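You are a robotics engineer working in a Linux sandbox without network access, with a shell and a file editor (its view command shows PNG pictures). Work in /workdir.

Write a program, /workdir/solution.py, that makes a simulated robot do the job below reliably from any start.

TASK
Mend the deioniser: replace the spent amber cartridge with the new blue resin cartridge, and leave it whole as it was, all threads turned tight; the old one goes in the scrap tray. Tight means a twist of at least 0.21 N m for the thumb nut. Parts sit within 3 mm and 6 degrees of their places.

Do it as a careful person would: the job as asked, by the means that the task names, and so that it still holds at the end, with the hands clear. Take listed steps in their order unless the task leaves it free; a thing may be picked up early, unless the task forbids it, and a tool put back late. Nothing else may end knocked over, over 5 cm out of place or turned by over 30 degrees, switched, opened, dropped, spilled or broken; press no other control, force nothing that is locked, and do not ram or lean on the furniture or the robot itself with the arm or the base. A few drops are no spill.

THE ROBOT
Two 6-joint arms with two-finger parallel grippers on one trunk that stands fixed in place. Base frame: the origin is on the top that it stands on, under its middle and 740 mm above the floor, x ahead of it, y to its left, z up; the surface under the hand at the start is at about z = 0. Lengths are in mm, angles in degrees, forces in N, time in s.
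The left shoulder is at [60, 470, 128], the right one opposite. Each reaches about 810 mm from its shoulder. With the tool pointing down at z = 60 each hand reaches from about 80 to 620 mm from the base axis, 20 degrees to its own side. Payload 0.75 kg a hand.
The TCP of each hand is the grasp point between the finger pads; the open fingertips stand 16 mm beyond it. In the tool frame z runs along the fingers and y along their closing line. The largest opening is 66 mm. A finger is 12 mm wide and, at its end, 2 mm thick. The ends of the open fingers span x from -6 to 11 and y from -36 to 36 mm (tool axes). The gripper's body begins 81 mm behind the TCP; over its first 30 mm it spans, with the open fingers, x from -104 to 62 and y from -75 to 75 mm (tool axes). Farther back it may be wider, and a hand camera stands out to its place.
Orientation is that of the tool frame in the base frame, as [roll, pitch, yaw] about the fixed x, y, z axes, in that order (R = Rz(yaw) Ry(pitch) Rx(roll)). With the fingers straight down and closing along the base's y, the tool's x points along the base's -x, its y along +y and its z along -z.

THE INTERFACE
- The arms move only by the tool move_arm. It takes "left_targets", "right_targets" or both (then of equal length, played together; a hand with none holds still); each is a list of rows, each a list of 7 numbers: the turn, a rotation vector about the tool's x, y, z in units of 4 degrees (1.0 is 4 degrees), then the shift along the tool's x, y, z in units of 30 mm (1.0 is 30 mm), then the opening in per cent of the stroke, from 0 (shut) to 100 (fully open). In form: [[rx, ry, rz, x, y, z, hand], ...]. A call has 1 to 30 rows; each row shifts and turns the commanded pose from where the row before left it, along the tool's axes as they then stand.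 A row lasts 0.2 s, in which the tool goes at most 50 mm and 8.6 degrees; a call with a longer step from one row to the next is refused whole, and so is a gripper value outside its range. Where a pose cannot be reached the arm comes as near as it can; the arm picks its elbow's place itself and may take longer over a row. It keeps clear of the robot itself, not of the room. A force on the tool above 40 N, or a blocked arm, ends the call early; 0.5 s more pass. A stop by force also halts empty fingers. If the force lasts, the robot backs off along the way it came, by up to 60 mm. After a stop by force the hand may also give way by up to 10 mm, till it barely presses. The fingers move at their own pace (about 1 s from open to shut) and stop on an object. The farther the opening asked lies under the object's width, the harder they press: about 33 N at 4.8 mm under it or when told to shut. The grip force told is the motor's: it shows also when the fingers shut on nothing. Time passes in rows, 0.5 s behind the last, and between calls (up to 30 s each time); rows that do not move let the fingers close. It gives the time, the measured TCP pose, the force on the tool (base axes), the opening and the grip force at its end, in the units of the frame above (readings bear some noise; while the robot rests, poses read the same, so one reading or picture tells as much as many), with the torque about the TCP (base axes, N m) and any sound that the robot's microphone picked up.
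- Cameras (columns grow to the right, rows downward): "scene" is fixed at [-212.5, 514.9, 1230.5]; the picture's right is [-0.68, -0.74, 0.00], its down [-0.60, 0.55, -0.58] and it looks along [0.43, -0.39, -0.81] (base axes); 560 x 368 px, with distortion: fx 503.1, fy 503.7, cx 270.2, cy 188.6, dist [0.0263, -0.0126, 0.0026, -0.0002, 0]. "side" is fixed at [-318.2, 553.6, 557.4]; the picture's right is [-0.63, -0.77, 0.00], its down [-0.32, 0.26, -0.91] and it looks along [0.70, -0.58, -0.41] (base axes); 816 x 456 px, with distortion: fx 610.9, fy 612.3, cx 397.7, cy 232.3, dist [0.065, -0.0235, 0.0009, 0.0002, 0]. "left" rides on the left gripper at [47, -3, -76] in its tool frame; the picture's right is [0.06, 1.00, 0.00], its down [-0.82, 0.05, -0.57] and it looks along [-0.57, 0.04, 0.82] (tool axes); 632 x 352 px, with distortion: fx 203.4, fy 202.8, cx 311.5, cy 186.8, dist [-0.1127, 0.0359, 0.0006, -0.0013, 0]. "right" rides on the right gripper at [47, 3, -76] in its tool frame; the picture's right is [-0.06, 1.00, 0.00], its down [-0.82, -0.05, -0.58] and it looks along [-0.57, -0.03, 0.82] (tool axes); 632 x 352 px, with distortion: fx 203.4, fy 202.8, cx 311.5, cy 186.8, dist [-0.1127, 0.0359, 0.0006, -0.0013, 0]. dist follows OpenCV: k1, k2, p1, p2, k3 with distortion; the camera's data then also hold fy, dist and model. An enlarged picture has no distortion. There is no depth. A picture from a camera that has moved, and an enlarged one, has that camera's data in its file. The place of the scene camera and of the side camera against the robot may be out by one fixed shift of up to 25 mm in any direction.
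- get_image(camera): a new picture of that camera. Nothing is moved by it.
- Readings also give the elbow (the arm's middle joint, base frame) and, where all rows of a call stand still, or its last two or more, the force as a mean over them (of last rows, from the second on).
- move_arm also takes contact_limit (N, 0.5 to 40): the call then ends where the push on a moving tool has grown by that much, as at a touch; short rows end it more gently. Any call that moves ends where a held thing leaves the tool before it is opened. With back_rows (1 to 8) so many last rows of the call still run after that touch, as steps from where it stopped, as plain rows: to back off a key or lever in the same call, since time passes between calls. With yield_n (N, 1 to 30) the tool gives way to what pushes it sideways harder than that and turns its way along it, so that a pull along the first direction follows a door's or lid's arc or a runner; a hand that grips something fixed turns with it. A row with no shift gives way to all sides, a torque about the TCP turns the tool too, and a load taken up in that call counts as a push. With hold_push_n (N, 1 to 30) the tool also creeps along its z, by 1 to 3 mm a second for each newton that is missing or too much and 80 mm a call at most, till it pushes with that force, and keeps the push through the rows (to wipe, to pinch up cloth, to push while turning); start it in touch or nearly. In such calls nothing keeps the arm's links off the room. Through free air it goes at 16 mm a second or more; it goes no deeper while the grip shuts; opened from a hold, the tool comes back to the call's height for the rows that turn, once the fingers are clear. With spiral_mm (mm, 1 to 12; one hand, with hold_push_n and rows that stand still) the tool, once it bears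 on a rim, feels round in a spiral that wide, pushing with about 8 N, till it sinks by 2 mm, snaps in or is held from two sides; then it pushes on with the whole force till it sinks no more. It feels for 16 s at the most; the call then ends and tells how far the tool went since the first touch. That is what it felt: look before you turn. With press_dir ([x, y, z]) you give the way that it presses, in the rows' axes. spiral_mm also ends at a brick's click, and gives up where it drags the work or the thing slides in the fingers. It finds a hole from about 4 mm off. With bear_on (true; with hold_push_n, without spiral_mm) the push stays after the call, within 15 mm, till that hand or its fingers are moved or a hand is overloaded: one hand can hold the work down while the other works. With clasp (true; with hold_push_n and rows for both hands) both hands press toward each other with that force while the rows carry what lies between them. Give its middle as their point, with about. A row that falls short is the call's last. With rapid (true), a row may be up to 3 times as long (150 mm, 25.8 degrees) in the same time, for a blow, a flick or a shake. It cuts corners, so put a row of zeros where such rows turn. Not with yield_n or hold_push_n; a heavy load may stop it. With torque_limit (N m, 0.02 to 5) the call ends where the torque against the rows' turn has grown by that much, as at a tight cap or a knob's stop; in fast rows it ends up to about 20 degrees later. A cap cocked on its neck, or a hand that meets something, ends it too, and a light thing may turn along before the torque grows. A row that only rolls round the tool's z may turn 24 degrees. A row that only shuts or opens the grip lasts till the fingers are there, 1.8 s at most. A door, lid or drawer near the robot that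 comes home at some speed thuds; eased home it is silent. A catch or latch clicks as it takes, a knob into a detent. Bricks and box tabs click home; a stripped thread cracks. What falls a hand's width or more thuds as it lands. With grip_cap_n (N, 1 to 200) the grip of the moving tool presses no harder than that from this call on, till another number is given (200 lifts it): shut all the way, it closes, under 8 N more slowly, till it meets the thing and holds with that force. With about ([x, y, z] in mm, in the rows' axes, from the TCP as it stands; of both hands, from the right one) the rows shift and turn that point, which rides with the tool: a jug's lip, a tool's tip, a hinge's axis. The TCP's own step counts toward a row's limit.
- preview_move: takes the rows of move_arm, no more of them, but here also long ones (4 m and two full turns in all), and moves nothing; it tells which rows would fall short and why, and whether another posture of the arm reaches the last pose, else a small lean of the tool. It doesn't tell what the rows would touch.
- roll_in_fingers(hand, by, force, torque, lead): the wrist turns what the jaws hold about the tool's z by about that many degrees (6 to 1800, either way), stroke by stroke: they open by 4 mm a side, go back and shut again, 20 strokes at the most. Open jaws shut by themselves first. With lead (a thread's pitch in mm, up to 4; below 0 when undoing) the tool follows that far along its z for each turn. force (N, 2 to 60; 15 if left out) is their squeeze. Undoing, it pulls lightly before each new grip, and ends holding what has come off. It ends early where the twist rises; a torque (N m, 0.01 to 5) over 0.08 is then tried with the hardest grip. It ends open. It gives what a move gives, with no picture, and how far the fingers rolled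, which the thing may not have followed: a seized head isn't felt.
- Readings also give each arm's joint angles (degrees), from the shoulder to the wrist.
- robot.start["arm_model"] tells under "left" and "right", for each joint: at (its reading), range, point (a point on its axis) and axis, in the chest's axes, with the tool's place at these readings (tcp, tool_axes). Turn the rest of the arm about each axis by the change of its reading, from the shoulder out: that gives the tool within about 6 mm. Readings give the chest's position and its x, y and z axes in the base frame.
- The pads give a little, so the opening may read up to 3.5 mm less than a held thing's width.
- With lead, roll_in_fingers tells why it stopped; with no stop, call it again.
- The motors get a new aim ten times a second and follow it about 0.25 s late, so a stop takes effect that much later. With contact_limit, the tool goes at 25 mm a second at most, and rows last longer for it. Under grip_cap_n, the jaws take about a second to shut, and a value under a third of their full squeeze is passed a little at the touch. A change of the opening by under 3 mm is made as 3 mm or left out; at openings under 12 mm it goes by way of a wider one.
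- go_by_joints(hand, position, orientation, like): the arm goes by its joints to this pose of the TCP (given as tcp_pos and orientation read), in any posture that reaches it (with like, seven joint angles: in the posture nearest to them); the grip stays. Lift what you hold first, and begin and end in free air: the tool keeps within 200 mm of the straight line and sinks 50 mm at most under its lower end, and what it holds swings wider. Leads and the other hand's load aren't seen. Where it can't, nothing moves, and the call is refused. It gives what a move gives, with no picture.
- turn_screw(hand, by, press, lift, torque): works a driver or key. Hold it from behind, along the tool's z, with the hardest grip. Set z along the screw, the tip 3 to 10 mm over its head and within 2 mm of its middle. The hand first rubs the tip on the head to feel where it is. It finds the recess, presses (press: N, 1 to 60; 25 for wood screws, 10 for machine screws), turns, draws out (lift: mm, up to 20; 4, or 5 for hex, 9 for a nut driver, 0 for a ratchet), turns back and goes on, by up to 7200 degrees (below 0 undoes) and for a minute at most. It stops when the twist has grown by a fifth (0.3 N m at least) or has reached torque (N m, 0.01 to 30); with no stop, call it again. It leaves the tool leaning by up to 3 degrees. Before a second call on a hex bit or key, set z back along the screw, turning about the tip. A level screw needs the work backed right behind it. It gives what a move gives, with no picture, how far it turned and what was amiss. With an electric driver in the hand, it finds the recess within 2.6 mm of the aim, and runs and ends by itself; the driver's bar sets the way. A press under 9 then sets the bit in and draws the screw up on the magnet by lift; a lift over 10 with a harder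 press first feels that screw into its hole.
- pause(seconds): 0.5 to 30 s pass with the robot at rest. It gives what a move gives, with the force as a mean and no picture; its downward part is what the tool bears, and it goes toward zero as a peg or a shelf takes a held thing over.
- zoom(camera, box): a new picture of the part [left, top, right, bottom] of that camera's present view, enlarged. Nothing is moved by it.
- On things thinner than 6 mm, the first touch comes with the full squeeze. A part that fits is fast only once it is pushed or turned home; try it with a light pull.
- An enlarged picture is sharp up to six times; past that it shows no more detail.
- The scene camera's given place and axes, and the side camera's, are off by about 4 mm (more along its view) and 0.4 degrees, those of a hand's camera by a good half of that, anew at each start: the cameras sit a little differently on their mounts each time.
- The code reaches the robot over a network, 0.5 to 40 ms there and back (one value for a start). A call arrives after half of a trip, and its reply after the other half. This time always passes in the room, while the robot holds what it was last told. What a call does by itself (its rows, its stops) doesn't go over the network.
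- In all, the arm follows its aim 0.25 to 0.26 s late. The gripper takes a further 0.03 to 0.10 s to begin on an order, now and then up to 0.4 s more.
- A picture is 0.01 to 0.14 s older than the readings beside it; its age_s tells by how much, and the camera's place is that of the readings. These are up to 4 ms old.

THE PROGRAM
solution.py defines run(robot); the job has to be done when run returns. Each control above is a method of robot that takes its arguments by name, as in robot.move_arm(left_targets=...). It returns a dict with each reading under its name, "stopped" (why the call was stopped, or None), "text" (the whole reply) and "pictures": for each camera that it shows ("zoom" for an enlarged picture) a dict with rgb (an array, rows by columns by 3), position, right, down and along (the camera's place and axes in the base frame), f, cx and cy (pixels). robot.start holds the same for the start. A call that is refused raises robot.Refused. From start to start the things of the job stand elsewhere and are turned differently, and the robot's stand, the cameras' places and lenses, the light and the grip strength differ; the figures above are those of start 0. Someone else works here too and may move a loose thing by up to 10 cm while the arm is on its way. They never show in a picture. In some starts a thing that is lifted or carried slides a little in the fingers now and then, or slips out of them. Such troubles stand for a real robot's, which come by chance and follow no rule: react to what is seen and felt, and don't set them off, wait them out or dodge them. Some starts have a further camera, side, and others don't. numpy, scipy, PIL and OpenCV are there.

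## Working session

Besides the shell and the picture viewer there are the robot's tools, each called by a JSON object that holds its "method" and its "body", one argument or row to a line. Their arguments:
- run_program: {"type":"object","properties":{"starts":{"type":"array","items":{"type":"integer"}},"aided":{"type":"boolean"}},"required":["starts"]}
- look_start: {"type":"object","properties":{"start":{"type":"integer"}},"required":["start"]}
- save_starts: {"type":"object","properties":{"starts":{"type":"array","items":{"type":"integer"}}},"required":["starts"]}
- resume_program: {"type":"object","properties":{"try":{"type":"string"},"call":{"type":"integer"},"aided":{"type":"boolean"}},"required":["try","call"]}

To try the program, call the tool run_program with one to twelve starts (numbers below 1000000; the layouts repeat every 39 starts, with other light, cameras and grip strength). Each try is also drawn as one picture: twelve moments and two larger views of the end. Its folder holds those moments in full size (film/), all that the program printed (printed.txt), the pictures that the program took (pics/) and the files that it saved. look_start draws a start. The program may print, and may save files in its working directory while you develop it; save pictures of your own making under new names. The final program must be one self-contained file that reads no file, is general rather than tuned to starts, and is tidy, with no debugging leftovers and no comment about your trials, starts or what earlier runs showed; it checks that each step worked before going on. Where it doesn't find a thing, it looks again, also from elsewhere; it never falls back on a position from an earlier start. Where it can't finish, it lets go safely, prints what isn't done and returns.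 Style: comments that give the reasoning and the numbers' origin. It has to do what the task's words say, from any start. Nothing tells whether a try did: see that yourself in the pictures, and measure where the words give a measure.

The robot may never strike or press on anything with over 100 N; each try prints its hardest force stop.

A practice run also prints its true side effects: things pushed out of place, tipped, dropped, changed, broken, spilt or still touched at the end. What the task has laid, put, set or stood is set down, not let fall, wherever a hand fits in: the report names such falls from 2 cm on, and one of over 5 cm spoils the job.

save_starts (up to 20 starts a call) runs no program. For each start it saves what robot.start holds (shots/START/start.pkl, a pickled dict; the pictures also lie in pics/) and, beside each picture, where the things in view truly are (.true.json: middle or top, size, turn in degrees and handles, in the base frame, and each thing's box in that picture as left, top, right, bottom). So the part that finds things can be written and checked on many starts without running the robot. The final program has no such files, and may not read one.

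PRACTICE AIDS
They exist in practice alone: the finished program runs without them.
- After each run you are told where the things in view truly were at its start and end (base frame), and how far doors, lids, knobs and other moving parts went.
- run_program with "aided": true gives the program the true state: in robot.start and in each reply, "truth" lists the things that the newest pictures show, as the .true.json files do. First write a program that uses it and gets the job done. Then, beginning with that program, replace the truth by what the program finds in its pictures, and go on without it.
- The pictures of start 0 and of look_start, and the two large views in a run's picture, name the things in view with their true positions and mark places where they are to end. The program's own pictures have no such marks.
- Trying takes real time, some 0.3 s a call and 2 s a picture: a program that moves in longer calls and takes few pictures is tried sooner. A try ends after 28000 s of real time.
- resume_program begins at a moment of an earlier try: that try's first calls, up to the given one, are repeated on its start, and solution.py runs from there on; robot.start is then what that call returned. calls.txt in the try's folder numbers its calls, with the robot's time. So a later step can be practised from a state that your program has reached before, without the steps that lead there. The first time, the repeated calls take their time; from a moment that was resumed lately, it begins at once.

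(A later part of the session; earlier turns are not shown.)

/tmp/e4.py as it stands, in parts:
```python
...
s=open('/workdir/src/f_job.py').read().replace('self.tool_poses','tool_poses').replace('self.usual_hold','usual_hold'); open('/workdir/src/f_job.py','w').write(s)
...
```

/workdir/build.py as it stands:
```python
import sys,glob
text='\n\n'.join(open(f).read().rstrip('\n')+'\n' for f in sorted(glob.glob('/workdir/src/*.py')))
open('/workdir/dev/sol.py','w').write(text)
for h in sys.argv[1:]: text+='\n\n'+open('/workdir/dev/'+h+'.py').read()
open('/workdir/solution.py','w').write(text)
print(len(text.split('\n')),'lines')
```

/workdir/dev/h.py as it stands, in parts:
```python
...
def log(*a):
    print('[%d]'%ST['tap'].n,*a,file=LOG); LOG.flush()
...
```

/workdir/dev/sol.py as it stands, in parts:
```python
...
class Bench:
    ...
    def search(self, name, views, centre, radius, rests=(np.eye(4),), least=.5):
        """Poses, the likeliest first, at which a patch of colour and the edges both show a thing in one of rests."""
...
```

```bash
cd /workdir; cat src/f_job.py; cat dev/h.py
```

```text
# ---------------------------------------------------------------- the job

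# Where to aim, try after try, if a part seems to land on a rim: in tool axes, as multiples of the part's
# aim. The second is meant to miss; it shows how high the rim is, better than the arm's calibration does.
MISSES = [(0, 0), (0, 6), (0, 0), (2, 0), (-2, 0), (0, 2), (0, -2), (2, 2), (-2, -2), (2, -2), (-2, 2)]
LEAD = 1.25  # the pitch of the M8 rods
NUT_FREE = HOME['nut 1'][2, 3] + 6 * LEAD  # a nut has six turns of thread; here it only rests on its rod
SWEEP = 135  # a stroke rolls the wrist from this reading to its opposite
TIGHT = .29  # the 0.21 N m asked for, and three times the noise of a reading
STIFFNESS = .011  # the most that a seated nut's twist grows per degree


class Job(Handler):

    def __init__(self, robot):
        super().__init__(robot)
        self.idle = []  # torque readings while a nut runs freely: the wrist's own friction

    # -- fitting

    def home(self, name):
        return self.pose('blue') @ at(0, 0, SHOULDER_OF_CARTRIDGE) if name == 'seal' else self.arm.device() @ HOME[name]

    def astray(self, name, T):
        """How far a pose is beside a part's place, seen from above."""
        return norm(gap(T, self.home(name))[:2])

    def fit_over(self, name, roll=None):
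        """Bring the held part over its place and a few mm onto or into it."""
        arm, grip = self.arm, grip_of(name)
        nut = kind(name) == 'nut'
        depth = ROD_TOP - NUT_FREE if nut else 7

        def goal(roll):
            poses = tool_poses(name, raised(self.home(name), grip.way - depth), self.hold)[:1 if name == 'head' else None]
            return self.choose(name, poses, depth + 18, roll, NEIGHBOURS[kind(name)])
        highest = -np.inf
        for miss in MISSES:
            over = raised(goal(roll), depth + 16)
            roll = self.posture(over)[6]
            # The part hides its own place, so the look is taken from a little to the side.
            aside = [at(0, 55), at(0, -55)] if name == 'head' else [at(4 if name == 'seal' else -12, 0)]
            self.travel(next((over @ P for P in aside if self.reaches(over @ P) and self.clearance(over @ P, arm.width) > 12), over))
            views = arm.look(self.pose(name)[:3, 3])
            if not self.check_hold(views) or name == 'seal' and abs(slant(self.hold)) > 6:  # it swings if it meets the rim
                raise Trouble(f'the {name} is not held as it was')
            if name == 'seal' and not self.locate('blue', views):
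                self.seek('blue')
                roll = None  # the light may be better from the side where it was found
                continue
            if name != 'seal' and not self.sight(views):
                if not self.seek_base():
                    raise Trouble('the deioniser was not found again')
                continue
            T = goal(roll) @ at(*np.multiply(miss, grip.aim))
            start = arm.above(raised(T, depth - 1.5), 6.5)  # the plunge is an arc; it has to be true just past the chamfers
            yaw = .3 if name == 'head' else 5  # 0.3 degrees is 0.5 mm at a rod
            arm.glide(start)
            if not arm.settle(start, self.hold[:3, 3], grip.aim, yaw, 8):
                arm.settle(start, self.hold[:3, 3], 1.6 * grip.aim, 1.6 * yaw, 8)
            way = arm.true()[2, 3] - T[2, 3]
            sunk = arm.plunge(way + 2 * nut, 4, 4) > way - depth / 2 or arm.true()[2, 3] < highest - .6 * depth
            if sunk and self.astray(name, self.pose(name)) < 3.5:  # it can also slide down beside the rim
                return
            highest = max(highest, arm.true()[2, 3])
            arm.glide(raised(arm.true(), 12), 4)
        raise Trouble(f'the {name} does not go onto its place')

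    def press_home(self, name):
        """Lower the held part till it bears; tells how far above its place that is."""
        arm, z = self.arm, self.home(name)[2, 3]
        if self.pose(name)[2, 3] > z + 6:
            arm.glide(raised(arm.true(), z + 4 - self.pose(name)[2, 3]), 3, free=False)
        arm.plunge(self.pose(name)[2, 3] - z + 4, 3, 5)
        return self.pose(name)[2, 3] - z

    def seated(self, name, views=None):
        """Look whether a part is in its place: within 2.5 mm and 4 degrees, a little less than is allowed.

        One picture from above tells the height only to 2 mm or so; that is given 3.5.
        """
        if not self.perched(name, views):
            return False
        off = gap(self.pose(name), self.home(name))
        return norm(off[:2]) < 2.5 and abs(off[2]) < 3.5 and norm(off[3:]) < np.radians(4)

    def put_on(self, name):
        self.pick(name)
        for _ in range(3):
            self.fit_over(name)
            if self.press_home(name) < 3.5:
                break
            self.arm.glide(raised(self.arm.true(), self.home(name)[2, 3] + grip_of(name).way + 8 - self.pose(name)[2, 3]), 4, free=False)
        else:
            raise Trouble(f'the {name} sticks above its place')
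        self.mounted[name] = HOME[name]
        self.let_go(name)
        if not self.seated(name):
            raise Trouble(f'the {name} is not in its place')

    def sealed(self):
        """Look whether the seal lies round the blue cartridge's spigot. It need not be right down: the head does that."""
        self.seal_rides, self.loose['seal'] = False, self.home('seal')
        views = self.arm.look(self.home('seal')[:3, 3])
        T = self.examine('seal', views, [2, 2, 4], [5, 5, 1]) if self.locate('blue', views) else None
        if T is not None and self.astray('seal', T) < 3.5:
            self.seal_rides = True
            del self.loose['seal']
        return self.seal_rides

    def move_seal(self):
        if self.seal_rides and self.sealed():
            return
        self.pick('seal')
        self.fit_over('seal')
        if self.press_home('seal') > 3.5:
            raise Trouble('the seal is cocked on the spigot')
        self.let_go('seal')
        if not self.sealed():
            raise Trouble('the seal is not on the blue cartridge')

    # -- the old cartridge

    def in_tray(self):
        """The place on the tray's floor that is nearest to the shoulder and 10 mm clear of the walls."""
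        T = self.pose('tray')
        return T @ at(*np.clip(apply(inv(T), self.arm.shoulder)[:2], [-12, -37], [12, 37]), 4)

    def scrap(self):
        arm = self.arm
        if not self.held:
            self.seek('tray')
        place = self.in_tray()[:3, 3]
        T = at(*place, arm.bearing(place))
        # A far tray is reached by leaning the hand, with 85 mm to spare for clearing its wall.
        lean = next((lean for lean in range(0, 35, 5) if arm.headroom(T @ inv(usual_hold('amber', lean))) > 85), 35)
        self.pick('amber', lean)
        for _ in range(3):
            self.travel(raised(self.choose('amber', tool_poses('amber', self.in_tray(), self.hold), 40), 40))
            if self.locate('tray'):
                break
            self.seek('tray')
        self.set_down(self.in_tray(), 40)
        if not self.locate('amber') or (abs(apply(inv(self.pose('tray')), self.pose('amber')[:3, 3])[:2]) > [30, 55]).any():
            raise Trouble('the amber cartridge is not in the tray')

    # -- the nuts

    def turn(self, name, degrees, **options):
        """Turn the gripped nut clockwise and follow its thread; tells why that was stopped, if it was."""
        arm, before = self.arm, self.arm.q[5]
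        stopped = arm.roll(degrees, LEAD * degrees / 360, **options)
        self.mounted[name] = raised(self.mounted[name], LEAD * (arm.q[5] - before) / (2 * np.pi))
        return stopped

    def stroke(self, name, degrees, force, **options):
        """Grip and turn in two halves; easing off between them keeps the hand from dragging the deioniser."""
        self.close_on(name, force)
        for _ in range(2):
            stopped = self.turn(name, degrees / 2, **options)
            if stopped:
                return False
            self.idle.append(abs(self.arm.torque))
            self.arm.relax()
        return True

    def wind_back(self, name, degrees):
        """Open, roll the wrist back to that reading, and follow the nut up or down.

        Each stroke leaves the soft wrist a little askew, so the hand is also set straight over the rod again.
        """
        arm = self.arm
        arm.grip(GRIPS['nut'].opening)
        arm.roll(np.degrees(arm.q[5]) - degrees)
        arm.settle(hand_pose(self.pose(name)[:3, 3] + [0, 0, GRIPS['nut'].above], heading(arm.true())), PADS, 2.5, 10, 3, 1.5)

    def unscrew(self, name):
        arm = self.arm
        self.approach(name, roll=-SWEEP)
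        for count in range(14):  # eight strokes, unless the fingers slip
            self.stroke(name, np.degrees(arm.q[5]) - SWEEP, GRIPS['nut'].force if count else 200)
            if self.mounted[name][2, 3] > NUT_FREE + .5:
                self.mounted[name][2, 3] = NUT_FREE
                hold = inv(arm.true()) @ self.pose(name)
                if arm.plunge(-6, 3, 8) > 4.5:
                    break
                arm.relax()
            self.wind_back(name, -SWEEP)
        else:
            raise Trouble(f'the {name} does not come off')
        self.take(name, hold)
        arm.cov = arm.loosened(1.5, .7)
        arm.glide(raised(arm.true(), 12))
        self.check_hold()

    def take_off(self, name):
        if name in self.mounted and kind(name) == 'nut':
            self.unscrew(name)
        self.pick(name)
        self.park()

    def run_down(self, name):
        """Screw a nut on as far as it was. It is not tightened yet: one nut alone would tip the head."""
        arm = self.arm
        if name in self.mounted:  # an attempt that failed may have left it askew on the thread
            self.unscrew(name)
        self.pick(name)
        self.fit_over(name, SWEEP)
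        self.held, self.mounted[name] = None, raised(HOME[name], 6 * LEAD)
        for count in itertools.count():
            left = (self.mounted[name][2, 3] - HOME[name][2, 3]) / LEAD * 360 - 20  # the last 20 degrees are the tightening
            sweep = np.degrees(arm.q[5]) + SWEEP
            runs = self.stroke(name, min(left, sweep), GRIPS['nut'].force, torque_limit=.15)
            if count == 0 and self.astray(name, arm.true() @ self.hold) > 4 and arm.plunge(-6, 3, 8) > 4.5:
                self.take(name, self.hold)
                raise Trouble(f'the {name} has walked off its rod')
            if not runs or left < sweep + 10:
                break
            self.wind_back(name, SWEEP)
        self.let_go(name)
        arm.cov = arm.loosened(1.5, .7)
        if not self.seated(name):
            raise Trouble(f'the {name} is not screwed down')

    def tighten(self, name):
        """Turn a nut in ever smaller steps till two readings running show it tight; tells how far that was."""
        arm, friction, turned = self.arm, np.median(self.idle), 0
        for _ in range(5):
            self.approach(name, roll=SWEEP)
            self.close_on(name, 200)
            start, twists = arm.true()[:2, 3], [0, TIGHT - .06]
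            # Slipping fingers creep off the nut sideways; then, and at the end of the roll, the grip is taken anew.
            while min(twists[-2:]) < TIGHT - .02 and twists[-1] < TIGHT + .07 and np.degrees(arm.q[5]) > -SWEEP \
                    and norm(arm.true()[:2, 3] - start) < 2.5 and self.holding(name):
                step = np.clip((TIGHT - twists[-1]) / STIFFNESS, 4, 15)
                self.turn(name, step)
                turned += step
                twists.append(arm.torque - friction)
            self.let_go(name)
            if min(twists[-2:]) >= TIGHT - .02 or twists[-1] >= TIGHT + .07:
                return turned
        raise Trouble(f'the {name} does not get tight')

    def tighten_both(self):
        """Tighten the nuts in turn, till one is found still tight after the other was done."""
        self.tighten('nut 2')
        for name in ('nut 1', 'nut 2') * 2:
            if self.tighten(name) < 25:
                return
        raise Trouble('the nuts do not stay tight')

    # -- all of it

    def inspect(self):
        """Look at the deioniser from both sides, and leave the hand high above it."""
        arm, wrong = self.arm, [name for name in self.mounted if kind(name) in ('blue', 'head', 'nut')]
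        for side in (90, -90, 45, -135):
            self.travel(self.viewpoint(apply(arm.device(), [0, 0, 100]), 130, heading(arm.device()) + side))
            views = arm.look()
            wrong = [name for name in wrong if not self.seated(name, views)]
            if not wrong:
                return
        raise Trouble('not seen in place: ' + ', '.join(wrong))

    def steps(self):
        return ([('find the things', self.survey)]
                + [(f'take off the {name}', self.take_off, name) for name in ('nut 1', 'nut 2', 'sleeve 1', 'sleeve 2', 'head')]
                + [('move the seal to the blue cartridge', self.move_seal), ('stand the amber cartridge in the tray', self.scrap)]
                + [('put in the blue cartridge', self.put_on, 'blue'), ('make sure of its seal', self.move_seal)]
                + [(f'put on the {name}', self.put_on, name) for name in ('head', 'sleeve 1', 'sleeve 2')]
                + [(f'screw on the {name}', self.run_down, name) for name in ('nut 1', 'nut 2')]
                + [('tighten the nuts', self.tighten_both), ('check the deioniser', self.inspect)])

    def attempt(self, text, step, *args):
        """Do a step, up to six times; each step takes up its work where it finds it."""
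        for count in range(6):
            try:
                if count:
                    self.recover(count > 1)
                step(*args)
                return True
            except (Trouble, self.arm.robot.Refused, np.linalg.LinAlgError) as trouble:
                print(f'Trying to {text}: {trouble}.')
        return False

    def recover(self, afresh):
        """Get the hand free after a failure. Look for a lost part; set a held one down, if it is to be taken afresh."""
        arm, name = self.arm, self.held
        arm.relax()
        if name:
            arm.grip(0)  # the fingers take a moment to close on the gap that a part has left
        lost = name and not self.holding(name)
        if lost:
            T, self.held = self.pose(name), None
            if norm(gap(T, arm.device() @ HOME[name])[:2]) < 25:
                self.mounted[name] = HOME[name]
            else:
                self.loose[name] = at(*T[:2, 3], 0, heading(T))
        if not self.held:
            arm.grip(max(min(66, arm.width + 18), 36))
        arm.glide(raised(arm.true(), min(45, arm.headroom(arm.true()))), 5, free=False)
        if lost and name == 'seal' and self.astray(name, T) < 25 and self.sealed():
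            return
        if lost or self.missing:
            self.seek(name if lost else self.missing)
        elif name and afresh:
            self.park()

    def withdraw(self):
        """Give up: leave a held part on free table, or else on what is below it, and take the hand clear."""
        arm, self.missing = self.arm, None
        self.attempt('set down what is held', lambda: self.held and self.park())
        if self.held:
            while arm.plunge(20, 3, 5) > 19:
                pass
            self.let_go(self.held)
        arm.grip(max(arm.width, GRIPS['nut'].opening))
        arm.glide(raised(arm.true(), min(60, arm.headroom(arm.true()))))


def run(robot):
    job = Job(robot)
    steps = job.steps()
    while steps and job.attempt(*steps[0]):
        steps.pop(0)
    if steps:
        print('Not done: ' + '; '.join(text for text, *_ in steps) + '.')
        job.attempt('let go', job.withdraw)
    else:
        print('The deioniser is mended.')
import re,pickle,time,traceback,json,os
np.set_printoptions(precision=1,suppress=True,linewidth=200)
CFG=json.load(open('/workdir/dev/cfg.json'))
K6=np.array([1,1,1,57.3,57.3,57.3])
class Tap:
    def __init__(s,robot,n=0): s.robot=robot; s.n=n; s.start=robot.start; s.Refused=robot.Refused; s.last=robot.start
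    def __getattr__(s,n):
        def f(**k):
            s.n+=1; r=getattr(s.robot,n)(**k); s.last=r
            ex=[l for l in r['text'].split('\n') if n=='move_arm' and re.search('sound|hear|click|thud|crack|left the|short',l,re.I)]
            watch(r)
            if r.get('stopped') or ex: log('!!',r.get('stopped'),ex)
            return r
        return f
SEEN={}
def watch(r):
    for t in r.get('truth',[]):
        if t['name'] in ('deioniser base','blue resin cartridge','spent tray','deioniser head','spent amber cartridge'):
            p=np.array(t.get('centre',t.get('top'))); o=SEEN.get(t['name']); SEEN[t['name']]=p
            if o is not None and norm(p-o)>(2.5 if 'base' in t['name'] else 12) and (norm(p[:2]-ST['job'].arm.read[:2,3])>(0 if 'base' in t['name'] else 45) or ST['job'].arm.opening>0 and p[2]<20 and o[2]<20) and (ST['job'].held or '-')[:4] not in t['name']: log('## MOVED',t['name'],o,p,t['yaw'],t.get('tilt'))
LOG=open('log.txt','w'); ST={}
def log(*a):
    print('[%d]'%ST['tap'].n,*a,file=LOG); LOG.flush()
def wrap_m(cls,name,after):
    f=getattr(cls,name)
    def g(self,*a,**k):
        n=ST['tap'].n; r=f(self,*a,**k); after(self,r,ST['tap'].n-n,*a,**k); return r
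    setattr(cls,name,g)
def draw(view,parts,others=[]):
    im=np.clip(view.image@inv(OPPONENT).T*view.grey,0,255).astype(np.uint8)[...,::-1].copy()
    P,*rest=part_edges(view,parts,others)
    if len(P):
        n,o,w=match(view,P,*rest,round(2*view.zoom))
        for p,k,x in zip(view.project(P),w,o): cv2.circle(im,tuple(np.round(p*8).astype(int).tolist()),8,(0,255,0) if k>0 and abs(x)<1.1*view.zoom else (0,0,255),-1,cv2.LINE_AA,3)
    return cv2.resize(im,(632,352))
_fp=fit_parts
def fit_parts(views,parts,others,*a):
    f=_fp(views,parts,others,*a); ST['fit']=(f,views,parts,others); ST.setdefault('fits',[]).append(ST['fit']); return f
def fitinfo(tag):
    f,views,parts,others=ST['fit']; name='f%04d_%s.jpg'%(ST['tap'].n,tag.replace(' ',''))
    if CFG.get('draw',1) or f.score<.6: cv2.imwrite(name,np.hstack([draw(v,[(a,f.motion@b) for a,b in parts],others) for v in views]))
    return '%s %s sc %.2f/%d L%.2f'%(tag,f.step*K6,f.score,f.count,f.least)
_sight=Bench.sight
def sight_(self,*a):
    ST['fits']=[]; D=self.arm.device(); r=_sight(self,*a); fs=ST['fits']
    ST['fit']=next((f for f in fs if f[0].estimate[0] is self.arm.state),fs[0])
    log('  ',fitinfo('sight'),r,'' if len(fs)==1 else 'first %.2f/%d moved %s'%(fs[0][0].score,fs[0][0].count,(gap(self.arm.device(),D)*K6)[[0,1,5]])); return r
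Bench.sight=sight_
_ex=Bench.examine
def ex_(s,name,*a,**k):
    ST['fits']=[]; T0=s.pose(name); r=_ex(s,name,*a,**k); fs=ST['fits']
    ST['fit']=max(fs,key=lambda f:f[0].score*f[0].count) if r is None else min(fs,key=lambda f:norm(f[0].motion@f[2][0][1]-r))
    log('  ',fitinfo('ex '+name),'' if len(fs)==1 else 'of %d first %.2f total %s'%(len(fs),fs[0][0].score,None if r is None else gap(r,T0)[:3])); return r
Bench.examine=ex_
wrap_m(Bench,'search',lambda s,r,n,name,*a,**k: log('  search',name,[(T[:2,3],round(heading(T))) for T in r[:2]]))
TN={'nut':'thumb nut','sleeve':'pressure','seal':'cartridge seal','head':'deioniser head','amber':'amber','blue':'blue','tray':'tray'}
def truth(name,near=None):
    c=[np.array(t.get('centre',t.get('top')),float) for t in ST['tap'].last.get('truth',[]) if name in t['name']]
    return None if not c else c[0] if near is None else min(c,key=lambda p:norm(p-near))
def terr(name):
    j=ST['job']; p=middle(name,j.pose(name)); t=truth(TN[kind(name)],p)
    return '' if t is None else 'terr %s'%(j.arm.true()[:3,:3].T@(p-t))
def settled(s,r,n,T,point,*a,**k): log('   settle',r,n,apply(T,point)-apply(s.true(),point),(gap(T,s.true())*K6)[3:],terr(ST['job'].held) if ST['job'].held else '')
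wrap_m(Arm,'settle',settled)
wrap_m(Arm,'plunge',lambda s,r,n,d,*a,**k: log('   plunge %.1f of %.1f n%d Fz %.1f z %.1f'%(r,d,n,s.push,s.true()[2,3])))
def sent(s,r,n,aims,*a,**k):
    if CFG.get('q')==2 and ST['job'].held: j=ST['job']; log('      send dev',apply(inv(s.device()),j.pose(j.held)[:3,3]),'F',np.array(s.reply['left_wrist_force']),'%.1f'%s.push,'lag',np.degrees(aims[-1]-s.q-s.sag(s.q)).round(2).tolist(),'q',np.degrees(s.q).round(2).tolist())
wrap_m(Arm,'send',sent)
def dev(s): return apply(inv(s.device()),s.true()[:3,3])
wrap_m(Arm,'grip',lambda s,r,n,o,f=None: log('   grip',o,f,'w',s.width,s.reply['left_gripper_force'],'dev',dev(s)) if o==0 else None)
wrap_m(Arm,'roll',lambda s,r,n,d,*a,**k: log('   roll %d q7 %.1f M %.2f F %s dev %s'%(d,np.degrees(s.q[5]),s.torque,np.array(s.reply['left_wrist_force']),dev(s)),r or '',np.degrees(s.q[:5]).round(2).tolist() if CFG.get('q') else '') if s.opening==0 or CFG.get('q') else None)
wrap_m(Bench,'travel',lambda s,r,n,T: log(' travel',T[:3,3],'roll %d r %d err'%(s.posture(T)[6],s.arm.radius(T[:3,3])),gap(T,s.arm.true())*K6))
wrap_m(Job,'seated',lambda s,r,n,name,*a: log('  seated',name,r,(gap(s.mounted[name],HOME[name])*K6)))
wrap_m(Job,'seek',lambda s,r,n,name: log('  SOUGHT',name,s.pose(name)[:3,3],name in s.mounted))
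wrap_m(Job,'press_home',lambda s,r,n,name: log('  press_home %.1f'%r))
wrap_m(Job,'tighten',lambda s,r,n,name: log('  tighten',name,r,'friction %.3f'%np.median(s.idle)))
wrap_m(Job,'check_hold',lambda s,r,n,*a: log('  hold',s.held,s.hold[:3,3],s.hold[:2,2]*57.3,r))
_follow=Arm.follow
def follow_(s,path,free=True):
    j=ST['job']; d=CFG.get('drop')
    if d and j.held==d[0][0] and ST.get('step',0)>=d[0][1] and len(path)>d[0][2]+2 and norm(gap(path[-1],path[0])[:3])>70:
        k=d.pop(0)[2]; q=s.q; aims=[]
        for T in path[:k+2]: q=s.aim(T,q); aims.append(s.chain(q+s.sag(q))[0])
        poses=[]
        for T in aims:
            last=poses[-1] if poses else s.command; st=gap(T,last); n=int(max(norm(st[:3])/48,np.degrees(norm(st[3:]))/8.4))+1
            poses+=[nudge(last,st*(i+1)/n) for i in range(n)]
        s.play(poses,[0]*(len(poses)-3)+[min(66,s.width+12)]*3); s.grip(0); log('DROPPED at',j.pose(j.held)[:3,3]); raise Trouble('dropped on purpose')
    return _follow(s,path,free)
Arm.follow=follow_
def tr(*names):
    r=ST['tap'].get_image(camera='scene'); log('TRUTH',*['%s %s y%d t%s|'%(t['name'][:9],np.array(t.get('centre',t.get('top'))),t['yaw'],t.get('tilt')) for t in r.get('truth',[]) if any(n in t['name'] for n in names)])
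def peek(P,rad=60,cams=('scene','side')):
    robot=ST['tap']
    for cam in cams:
        if cam not in ST['cams']: continue
        v=View(robot.get_image(camera=cam)['pictures'][cam]); c=v.project(np.array(P)); k=rad*v.f[0]/norm(P-v.pose[:3,3])
        try: robot.zoom(camera=cam,box=[int(max(0,c[0]-k)),int(max(0,c[1]-k*.6)),int(min(v.size[0],c[0]+k)),int(min(v.size[1],c[1]+k*.6))])
        except robot.Refused: pass
def save(job,i):
    r=job.arm.robot; job.arm.robot=None; rep=job.arm.reply; job.arm.reply={k:v for k,v in rep.items() if k!='pictures'}
    pickle.dump((r.n,i,ST['cams'],job.__dict__|{'arm':job.arm.__dict__|{'whole':None,'w':job.arm.whole.__dict__|{'image':None,'free':None}},'floor':job.floor and job.floor.__dict__}),open('step%02d.pkl'%i,'wb')); job.arm.robot=r
def load(robot,f):
    n,i,ST['cams'],d=pickle.load(open(f,'rb')); ST['tap']=Tap(robot,n); job=Job.__new__(Job); job.__dict__={'seal_rides':False,'idle':[],'missing':None}|d; d=job.__dict__
    a=Arm.__new__(Arm); a.__dict__=d['arm']; a.robot=ST['tap']; job.arm=a
    if 'w' in a.__dict__: a.whole=View.__new__(View); a.whole.__dict__=a.w
    if d['floor']: fl=Floor.__new__(Floor); fl.__dict__=d['floor']; job.floor=fl
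    if job.floor and 'bare' not in fl.__dict__:
        g=level_grid(Floor.CENTRE,0,Floor.RADIUS,4); fl.bare=(fl.room(g)>0)&(abs(g[...,:2]-[300,190])<400).all(-1); fl.grid=g; fl.add([])
    return job,i
def dump(job):
    ST['dumps']=ST.get('dumps',0)+1; save(job,100+ST['dumps']); tr('')
def run(robot):
    t0=time.time(); c0=time.process_time()
    if CFG.get('resume'): job,first=load(robot,'/workdir/runs/'+CFG['resume'])
    else: ST['tap']=Tap(robot); ST['cams']=list(robot.start['pictures']); job,first=Job(ST['tap']),0
    ST['job']=job; first=CFG.get('first',first)
    try:
        for i,(text,f,*a) in list(enumerate(job.steps()))[first:CFG.get('last',99)]:
            log('== STEP',i,f.__name__,*a); ST['step']=i
            def g(*a):
                try: f(*a)
                except Exception: log('XX',' '.join(re.findall(r'in (\w+)\n',traceback.format_exc()))+' '+traceback.format_exc().split('\n')[-2]); dump(job); raise
            if not job.attempt(text,g,*a): print('FAILED',text); break
            save(job,i+1); print('%d@%d'%(i+1,ST['tap'].n),end=' ')
        if 'extra' in globals(): extra(job)
    except Exception: log(traceback.format_exc()); print(traceback.format_exc()[-500:])
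    print('real %.0f s cpu %.0f'%(time.time()-t0,time.process_time()-c0))
```

```bash
cd /workdir; echo '{"draw":0}' > dev/cfg.json; cp -r src dev/bak/src_065; python build.py
```

```text
1779 lines
```

{"method": "run_program", "body": {
  "starts": [101,102,103,104]
}}

```text
start 101: the program ran to its end; ended at 957 s after 744 calls; force stops 0; side effects: none; picture: runs/066_start101/film.png
truly, at the start (base frame, mm): deioniser base middle [150.0, 121.0, 67.0], turned -107.0 degrees; carbon cartridge middle [168.0, 176.0, 64.0], turned -107.0 degrees; blue resin cartridge middle [326.0, 278.0, 42.0], turned -9.0 degrees; fine filter cartridge middle [133.0, 65.0, 64.0], turned -107.0 degrees; deioniser head middle [150.0, 121.0, 105.0], turned -107.0 degrees; pressure sleeve middle [180.0, 216.0, 118.0], turned -107.0 degrees; pressure sleeve middle [120.0, 25.0, 118.0], turned -107.0 degrees; thumb nut middle [180.0, 216.0, 131.0], turned -107.0 degrees; thumb nut middle [120.0, 25.0, 131.0], turned -107.0 degrees; spent amber cartridge middle [150.0, 121.0, 64.0], turned -107.0 degrees; spent tray top [342.0, 64.0, 4.0], turned -155.0 degrees; sonde body middle [340.0, -480.0, 38.0], turned -90.0 degrees; sealing ring middle [215.0, -480.0, 16.0], turned -90.0 degrees; battery middle [248.0, -355.0, 30.0], turned -90.0 degrees; seal rest middle [215.0, -480.0, 7.0], turned -90.0 degrees; battery middle [202.0, -355.0, 30.0], turned -90.0 degrees
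truly, at the end (base frame, mm): deioniser base middle [150.0, 121.0, 67.0], turned -107.0 degrees; carbon cartridge middle [168.0, 176.0, 64.0], turned -107.0 degrees; blue resin cartridge middle [151.0, 120.0, 64.0], turned -42.0 degrees; fine filter cartridge middle [133.0, 65.0, 64.0], turned -107.0 degrees; deioniser head middle [150.0, 120.0, 105.0], turned -107.0 degrees; pressure sleeve middle [180.0, 215.0, 118.0], turned 163.0 degrees; pressure sleeve middle [121.0, 26.0, 118.0], turned -122.0 degrees; thumb nut middle [180.0, 216.0, 131.0], turned -46.0 degrees; thumb nut middle [120.0, 25.0, 130.0], turned 113.0 degrees; spent amber cartridge middle [319.0, 89.0, 46.0], turned -94.0 degrees; spent tray top [342.0, 64.0, 4.0], turned -155.0 degrees; scrap tray middle [342.0, 64.0, 12.0], turned -155.0 degrees; sonde body middle [340.0, -480.0, 38.0], turned -90.0 degrees; sealing ring middle [215.0, -480.0, 16.0], turned -90.0 degrees; battery middle [248.0, -355.0, 30.0], turned -90.0 degrees; seal rest middle [215.0, -480.0, 7.0], turned -90.0 degrees
The deioniser is mended.

start 102: the program ran to its end; ended at 985 s after 769 calls; force stops 0; side effects: none; picture: runs/066_start102/film.png
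truly, at the start (base frame, mm): deioniser base middle [204.0, 273.0, 67.0], turned -88.0 degrees; carbon cartridge middle [202.0, 331.0, 64.0], turned -88.0 degrees; blue resin cartridge middle [329.0, 247.0, 42.0], turned 16.0 degrees; fine filter cartridge middle [206.0, 215.0, 64.0], turned -88.0 degrees; deioniser head middle [204.0, 273.0, 105.0], turned -88.0 degrees; pressure sleeve middle [201.0, 373.0, 118.0], turned -88.0 degrees; pressure sleeve middle [207.0, 173.0, 118.0], turned -88.0 degrees; thumb nut middle [201.0, 373.0, 131.0], turned -88.0 degrees; thumb nut middle [207.0, 173.0, 131.0], turned -88.0 degrees; spent amber cartridge middle [204.0, 273.0, 64.0], turned -88.0 degrees; spent tray top [189.0, 28.0, 4.0], turned 53.0 degrees; sonde body middle [340.0, -430.0, 38.0], turned -90.0 degrees; sealing ring middle [215.0, -430.0, 16.0], turned -90.0 degrees; seal rest middle [215.0, -430.0, 7.0], turned -90.0 degrees; battery middle [248.0, -305.0, 30.0], turned -90.0 degrees; battery middle [202.0, -305.0, 30.0], turned -90.0 degrees
truly, at the end (base frame, mm): deioniser base middle [203.0, 274.0, 67.0], turned -88.0 degrees; carbon cartridge middle [201.0, 332.0, 64.0], turned -88.0 degrees; blue resin cartridge middle [203.0, 274.0, 64.0], turned 3.0 degrees; fine filter cartridge middle [205.0, 216.0, 64.0], turned -88.0 degrees; deioniser head middle [203.0, 274.0, 105.0], turned -87.0 degrees; pressure sleeve middle [199.0, 373.0, 118.0], turned -83.0 degrees; pressure sleeve middle [207.0, 174.0, 118.0], turned 3.0 degrees; thumb nut middle [199.0, 373.0, 131.0], turned -30.0 degrees; thumb nut middle [207.0, 174.0, 130.0], turned 56.0 degrees; spent amber cartridge middle [168.0, 56.0, 46.0], turned -111.0 degrees; spent tray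 top [189.0, 28.0, 4.0], turned 53.0 degrees; sonde body middle [340.0, -430.0, 38.0], turned -90.0 degrees; sealing ring middle [215.0, -430.0, 16.0], turned -90.0 degrees; scrap tray middle [189.0, 28.0, 12.0], turned 53.0 degrees; seal rest middle [215.0, -430.0, 7.0], turned -90.0 degrees; battery middle [248.0, -305.0, 30.0], turned -90.0 degrees
The deioniser is mended.

start 103: the program ran to its end; ended at 1004 s after 756 calls; force stops 0; side effects: none; picture: runs/066_start103/film.png
truly, at the start (base frame, mm): deioniser base middle [219.0, 152.0, 67.0], turned -87.0 degrees; carbon cartridge middle [217.0, 210.0, 64.0], turned -87.0 degrees; blue resin cartridge middle [280.0, 390.0, 42.0], turned 61.0 degrees; fine filter cartridge middle [222.0, 94.0, 64.0], turned -87.0 degrees; deioniser head middle [219.0, 152.0, 105.0], turned -87.0 degrees; pressure sleeve middle [215.0, 252.0, 118.0], turned -87.0 degrees; pressure sleeve middle [224.0, 52.0, 118.0], turned -87.0 degrees; thumb nut middle [215.0, 252.0, 131.0], turned -87.0 degrees; thumb nut middle [224.0, 52.0, 131.0], turned -87.0 degrees; spent amber cartridge middle [219.0, 152.0, 64.0], turned -87.0 degrees; spent tray top [276.0, -123.0, 4.0], turned -82.0 degrees; sonde body middle [340.0, -480.0, 38.0], turned -90.0 degrees; sealing ring middle [215.0, -480.0, 16.0], turned -90.0 degrees; battery middle [248.0, -355.0, 30.0], turned -90.0 degrees; leaflet middle [474.0, 270.0, 133.0], turned -90.0 degrees; seal rest middle [215.0, -480.0, 7.0], turned -90.0 degrees
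truly, at the end (base frame, mm): deioniser base middle [219.0, 152.0, 67.0], turned -87.0 degrees; carbon cartridge middle [217.0, 210.0, 64.0], turned -87.0 degrees; blue resin cartridge middle [220.0, 153.0, 64.0], turned 18.0 degrees; fine filter cartridge middle [222.0, 95.0, 64.0], turned -88.0 degrees; deioniser head middle [220.0, 153.0, 105.0], turned -87.0 degrees; pressure sleeve middle [215.0, 252.0, 118.0], turned -72.0 degrees; pressure sleeve middle [224.0, 53.0, 118.0], turned -147.0 degrees; thumb nut middle [215.0, 252.0, 131.0], turned 161.0 degrees; thumb nut middle [224.0, 52.0, 131.0], turned 117.0 degrees; spent amber cartridge middle [238.0, -119.0, 46.0], turned -96.0 degrees; spent tray top [276.0, -123.0, 4.0], turned -82.0 degrees; sonde body middle [340.0, -480.0, 38.0], turned -90.0 degrees; sealing ring middle [215.0, -480.0, 16.0], turned -90.0 degrees; battery middle [248.0, -355.0, 30.0], turned -90.0 degrees; leaflet middle [474.0, 270.0, 133.0], turned -90.0 degrees; seal rest middle [215.0, -480.0, 7.0], turned -90.0 degrees
The deioniser is mended.

start 104: the program ran to its end; ended at 987 s after 778 calls; force stops 0; side effects: none; picture: runs/066_start104/film.png
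truly, at the start (base frame, mm): deioniser base middle [214.0, 224.0, 67.0], turned -136.0 degrees; carbon cartridge middle [255.0, 264.0, 64.0], turned -136.0 degrees; blue resin cartridge middle [390.0, 232.0, 42.0], turned 31.0 degrees; fine filter cartridge middle [172.0, 183.0, 64.0], turned -136.0 degrees; deioniser head middle [214.0, 224.0, 105.0], turned -136.0 degrees; pressure sleeve middle [142.0, 154.0, 118.0], turned -136.0 degrees; thumb nut middle [285.0, 294.0, 131.0], turned -136.0 degrees; thumb nut middle [142.0, 154.0, 131.0], turned -136.0 degrees; spent amber cartridge middle [214.0, 224.0, 64.0], turned -136.0 degrees; spent tray top [232.0, -65.0, 4.0], turned -86.0 degrees; sonde body middle [340.0, -480.0, 38.0], turned -90.0 degrees; sealing ring middle [215.0, -480.0, 16.0], turned -90.0 degrees; battery middle [248.0, -355.0, 30.0], turned -90.0 degrees; seal rest middle [215.0, -480.0, 7.0], turned -90.0 degrees; battery middle [202.0, -355.0, 30.0], turned -90.0 degrees; battery stand middle [225.0, -355.0, 12.0], turned -90.0 degrees
truly, at the end (base frame, mm): deioniser base middle [212.0, 226.0, 67.0], turned -136.0 degrees; carbon cartridge middle [253.0, 265.0, 64.0], turned -136.0 degrees; blue resin cartridge middle [212.0, 225.0, 64.0], turned 1.0 degrees; fine filter cartridge middle [171.0, 185.0, 64.0], turned -135.0 degrees; deioniser head middle [212.0, 225.0, 105.0], turned -135.0 degrees; pressure sleeve middle [283.0, 295.0, 118.0], turned -166.0 degrees; pressure sleeve middle [140.0, 156.0, 118.0], turned 75.0 degrees; thumb nut middle [284.0, 295.0, 131.0], turned 166.0 degrees; thumb nut middle [140.0, 156.0, 130.0], turned 57.0 degrees; spent amber cartridge middle [197.0, -55.0, 46.0], turned -145.0 degrees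; spent tray top [232.0, -65.0, 4.0], turned -86.0 degrees; sonde body middle [340.0, -480.0, 38.0], turned -90.0 degrees; sealing ring middle [215.0, -480.0, 16.0], turned -90.0 degrees; battery middle [248.0, -355.0, 30.0], turned -90.0 degrees; seal rest middle [215.0, -480.0, 7.0], turned -90.0 degrees; battery middle [202.0, -355.0, 30.0], turned -90.0 degrees
The deioniser is mended.
```

View /workdir/runs/066_start102/film.png

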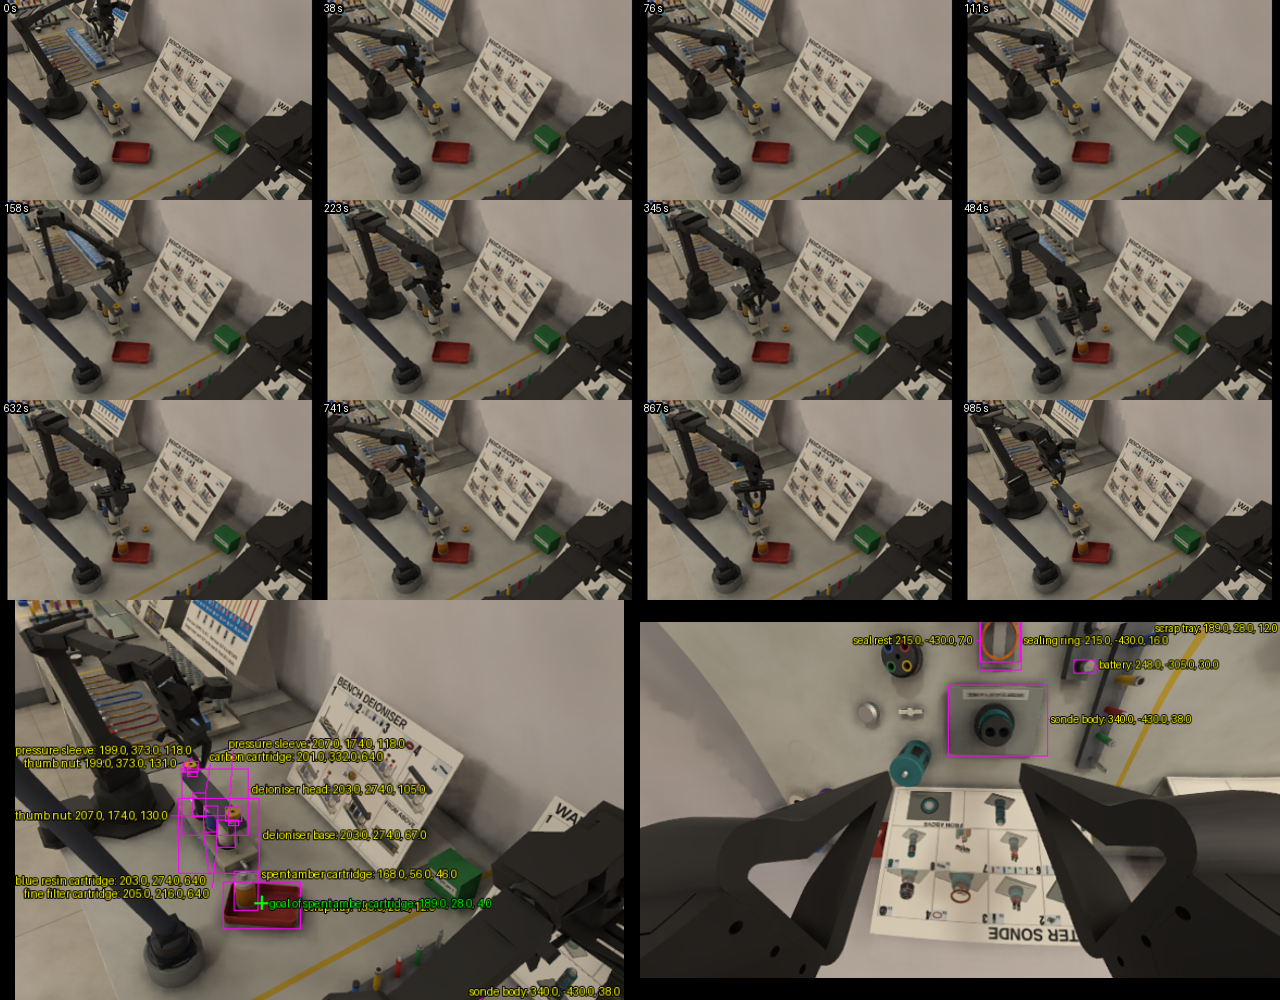

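```bash
cd /workdir; ls runs/066_start102; cat runs/066_start102/printed.txt | head; ls runs/066_start102/film; cat dev/pv.py; cat dev/sum.py; cat dev/lv.sh
```

```text
calls.txt
film
film.png
pics
printed.txt
solution.py
The deioniser is mended.
00_0s.png
01_38s.png
02_76s.png
03_111s.png
04_158s.png
05_223s.png
06_345s.png
07_484s.png
08_632s.png
09_741s.png
10_867s.png
11_985s.png
import pickle,sys,glob,time,json,os,numpy as np
sys.path.insert(0,'/workdir/dev'); from sol import *
np.set_printoptions(precision=0,suppress=True,linewidth=200)
def load(f):
    n,i,c,d=pickle.load(open(f,'rb')); j=Job.__new__(Job); j.__dict__=d; a=Arm.__new__(Arm); a.__dict__=d['arm']; j.arm=a
    fl=Floor.__new__(Floor); fl.__dict__=d['floor']; j.floor=fl
    if 'bare' not in fl.__dict__:
        g=level_grid(Floor.CENTRE,0,Floor.RADIUS,4); fl.bare=(fl.room(g)>0)&(abs(g[...,:2]-[300,190])<400).all(-1); fl.grid=g; fl.add([])
    return j
def pic(f):
    p=json.load(open(f[:-3]+'json')); p['rgb']=cv2.imread(f)[...,::-1]; return p
def views(j,run,a,b,width=38):
    arm=j.arm; out={}; whole=None
    for f in sorted(glob.glob(f'/workdir/runs/{run}/pics/*.png')):
        n=int(os.path.basename(f).split('_')[0])
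        if not a<=n<=b or 'scene' in f or 'side' in f: continue
        if 'left' in f:
            v=whole=View(pic(f)); read=v.pose@inv(inv(arm.mount)@arm.w['local'])
            P=j.posture(read); q=arm.q.copy()
            for t in np.linspace(0,1,12)[1:]:
                c=j.posture(arm.chain(arm.q)[0])*(1-t)+P*t; q=arm.solve(j.posed(c,c[2]) if t<1 else read,q,lambda q:arm.chain(q)[0])
        elif whole is None: continue
        else: v=View(pic(f),whole.grey); v.zoom=v.f[0]/whole.f[0]
        v.pose=v.local=arm.mount@inv(read)@v.pose; v.q=q; v.width=width; v.hide_fingers(width); arm.placed([v]); out[n]=v
    return out
def draw(view,parts,others=[],half=70,k=3):
    im=np.clip(view.image@inv(OPPONENT).T*view.grey,0,255).astype(np.uint8)[...,::-1].copy()
    c=view.project(parts[0][1][:3,3]); M=np.array([[k,0,-k*(c[0]-half)],[0,k,-k*(c[1]-half)]])
    im=cv2.warpAffine(im,M,(2*half*k,2*half*k),flags=cv2.INTER_CUBIC)
    P,*rest=part_edges(view,parts,others)
    if len(P):
        n,o,w=match(view,P,*rest,round(2*view.zoom))
        for p,kk,x in zip(view.project(P),w,o): cv2.circle(im,tuple(np.round(M@np.r_[p,1]).astype(int).tolist()),2,(0,255,0) if kk>0 and abs(x)<1.1*view.zoom else (0,0,255),-1,cv2.LINE_AA)
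    return im
import sys,re,glob
for d in sorted(glob.glob('/workdir/runs/'+sys.argv[1]+'*')):
    L=open(d+'/log.txt').read().split('\n'); step=-1; out=[]; tq=[]; last=[]; nset=0; pl={}
    for l in L:
        m=re.search(r'== STEP (\d+)',l)
        if m: step=int(m[1])
        n=l.split(']')[0][1:]
        if ' XX ' in l: out.append('XX@%s'%n)
        if 'settle False' in l: nset+=1
        if re.search(r'sight .* False',l): out.append('sight@%s'%n)
        if re.search(r'hold .* False',l): out.append('hold@%s'%n)
        if 'SOUGHT' in l and 'tray' not in l: out.append('sought@%s'%n)
        if '## MOVED' in l and 'base' not in l: out.append('moved@%s'%n)
        if '!!' in l: out.append('!!@%s'%n)
        if 'plunge' in l: pl[step]=pl.get(step,0)+1
        m=re.search(r' M (-?[\d.]+)',l)
        if m and step==15: last.append(float(m[1]))
        m=re.search(r'tighten (nut \d) ([\d.]+) friction ([\d.]+)',l)
        if m: tq.append('%s:%d°%.2f'%(m[1][-1],float(m[2]),min(last[-2:])-float(m[3]))); last=[]
    print(d.split('start')[1],'settleF',nset,'plunges',''.join(str(min(pl.get(i,0),9)) for i in range(1,16)),*tq,*out)
#!/bin/bash
# lv.sh run from to [exclude-regex]
awk -v a=$2 -v b=$3 '{n=substr($1,2)+0; if ($1 ~ /^\[/) on=(n>=a && n<=b); if(on) print}' /workdir/runs/$1/log.txt | sed 's/  */ /g; s/\[ /[/g; s/ \]/]/g; s/-0\. /0 /g; s/\. / /g; s/\.\]/]/g' | grep -Ev "${4:-^$}" | cut -c1-170
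```

```bash
cd /workdir; dev/lv.sh 064_start65 353 420 "settle|plunge" | head -70; ls runs/064_start65/*.pkl | tail -8; cat dev/ed.py
```

```text
[353] ex amber [0 0.8 0.1 0 0 0] sc 0.92/268 L0.87 
[353] == STEP 8 put_on blue
[354] travel [386.7 225.8 117.4] roll -68 r 407 err [-0.9 1.3 -0.8 0.6 -0.3 -0.7]
[357] ex blue [-0.2 0.1 0 -0.1 -0.1 0] sc 0.78/397 L0.71 
[361] grip 0 25 w 39.0 22.8 dev [-128.4 117.6 62.1]
[363] ex blue [0 -0.1 -0.1 -0.2 -0.1 -0] sc 0.77/292 L0.66 
[365] ex blue [-0.1 0 0.3 0 0 -0] sc 0.83/321 L0.73 
[365] hold blue [4.9 0.3 61.8] [-1 -0.5] True
[366] !! stopped in row 7 (left hand): the held thing left the tool; the commanded pose is now the measured one ['stopped in row 7 (left hand): the held thing left the to
[366] XX g put_on fit_over g travel follow_ follow g send <run_path>.Trouble: stopped in row 7 (left hand): the held thing left the tool; the commanded pose is now the me
[367] TRUTH deioniser [214 224 67] y-136 t0| carbon ca [255 264 64] y-136 t0| cartridge [255 264 95] y-136 t0| blue resi [288 169 20] y-68 t90| cartridge [260 157 19] y11
[369] grip 0 None w 0.0 17.9 dev [-64.1 56.6 180.7]
[372] travel [253.8 272 222] roll 0 r 276 err [0.2 1.3 3.2 -0.5 -1.1 -0.1]
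[374] search blue [(array([324.8, 179.9]), -159), (array([324.9, 179]), -160)]
[375] travel [272.9 182.5 149.9] roll 0 r 357 err [0.7 -1.3 1.8 -0.3 -0.9 -1.1]
[377] search blue [(array([259 , 154.3]), 21), (array([259.1, 154.2]), 22)]
[377] SOUGHT blue [259 154.3 20] False
[377] XX g put_on pick lift approach <run_path>.Trouble: there is no room for the hand at the blue
[378] TRUTH deioniser [214 224 67] y-136 t0| carbon ca [255 264 64] y-136 t0| cartridge [255 264 95] y-136 t0| blue resi [288 169 20] y-68 t90| cartridge [260 157 19] y11
[381] XX g put_on pick lift approach <run_path>.Trouble: there is no room for the hand at the blue
[382] TRUTH deioniser [214 224 67] y-136 t0| carbon ca [255 264 64] y-136 t0| cartridge [255 264 95] y-136 t0| blue resi [288 169 20] y-68 t90| cartridge [260 157 19] y11
[385] XX g put_on pick lift approach <run_path>.Trouble: there is no room for the hand at the blue
[386] TRUTH deioniser [214 224 67] y-136 t0| carbon ca [255 264 64] y-136 t0| cartridge [255 264 95] y-136 t0| blue resi [288 169 20] y-68 t90| cartridge [260 157 19] y11
[389] XX g put_on pick lift approach <run_path>.Trouble: there is no room for the hand at the blue
[390] TRUTH deioniser [214 224 67] y-136 t0| carbon ca [255 264 64] y-136 t0| cartridge [255 264 95] y-136 t0| blue resi [288 169 20] y-68 t90| cartridge [260 157 19] y11
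[393] XX g put_on pick lift approach <run_path>.Trouble: there is no room for the hand at the blue
[394] TRUTH deioniser [214 224 67] y-136 t0| carbon ca [255 264 64] y-136 t0| cartridge [255 264 95] y-136 t0| blue resi [288 169 20] y-68 t90| cartridge [260 157 19] y11
runs/064_start65/step07.pkl
runs/064_start65/step08.pkl
runs/064_start65/step101.pkl
runs/064_start65/step102.pkl
runs/064_start65/step103.pkl
runs/064_start65/step104.pkl
runs/064_start65/step105.pkl
runs/064_start65/step106.pkl
def sub(f,*pairs):
    f='/workdir/src/'+f if '/' not in f else f
    s=open(f).read()
    for a,b in pairs:
        assert s.count(a)==1,(f,a,s.count(a))
        s=s.replace(a,b)
    open(f,'w').write(s)
def between(f,a,b,new):
    f='/workdir/src/'+f if '/' not in f else f
    s=open(f).read(); i=s.index(a); j=s.index(b,i+1) if b else len(s)
    open(f,'w').write(s[:i]+new+s[j:])
```

```bash
cd /workdir; cat > dev/tq.py <<'E'
import sys,re,glob
for pat in sys.argv[1:]:
  for d in sorted(glob.glob('/workdir/runs/'+pat+'*')):
    try: L=open(d+'/log.txt').read().split('\n')
    except: continue
    step=-1; seq=[]; out=[]
    for l in L:
        m=re.search(r'== STEP (\d+)',l)
        if m: step=int(m[1])
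        m=re.search(r'roll (-?\d+) q7 (-?[\d.]+) M (-?[\d.]+)',l)
        if m and step==15: seq.append((int(m[1]),float(m[3])))
        m=re.search(r'tighten (nut \d) ([\d.]+) friction ([\d.]+)',l)
        if m:
            f=float(m[3]); out.append('%s(%d°): %s'%(m[1][-1],float(m[2]),' '.join('%d'%round(100*(b-f)) for a,b in seq[-7:]))); seq=[]
    print(d.split('start')[1],' | '.join(out))
E
python dev/tq.py 061 064
```

```text
40 2(83°): 5 8 9 14 12 27 28 | 1(42°): 20 23 26 30 16 33 33 | 2(5°): 40
44 
47 2(121°): 18 17 21 26 24 29 30 | 1(45°): 23 27 20 21 26 29 39 | 2(30°): 33 22 9 37 | 1(19°): 14 50
48 2(133°): 19 23 21 27 26 29 32 | 1(16°): 21 27 28
49 2(98°): 19 20 21 30 26 28 29 | 1(9°): 31 31
50 
51 2(104°): 22 12 21 6 22 28 29 | 1(9°): 28 37
52 2(356°): 13 18 20 25 24 27 28 | 1(9°): 28 32
53 2(103°): 22 22 24 17 22 27 29 | 1(9°): 33 37
54 2(132°): 26 28 25 20 26 31 36 | 1(13°): 26 29 36
55 2(119°): 28 25 23 26 15 31 32 | 1(9°): 29 35
56 2(102°): 15 21 23 27 24 29 28 | 1(9°): 32 39
57 2(121°): 11 17 8 22 24 28 30 | 1(15°): 22 31 36
58 2(95°): 7 10 13 21 25 27 30 | 1(20°): -6 36
59 2(84°): 1 4 12 35 24 18 38 | 1(262°): 27 22 25 25 24 28 30 | 2(5°): 36
60 2(121°): 17 24 30 26 26 32 29 | 1(13°): 26 30 27
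61 2(127°): 19 18 11 23 26 28 27 | 1(24°): 2 29 34
62 2(119°): 16 17 27 26 24 31 30 | 1(23°): 18 24 34 36
63 2(96°): 11 12 14 23 20 29 28 | 1(17°): 20 26 36
65 
66 2(119°): 14 21 20 23 25 31 27 | 1(13°): 25 30 35
67 2(104°): 20 22 24 33 22 27 31 | 1(9°): 28 32
68 2(113°): 20 25 13 25 26 28 30 | 1(16°): 31 21 43
70 2(120°): 17 13 19 22 23 29 29 | 1(21°): 16 34 32
```

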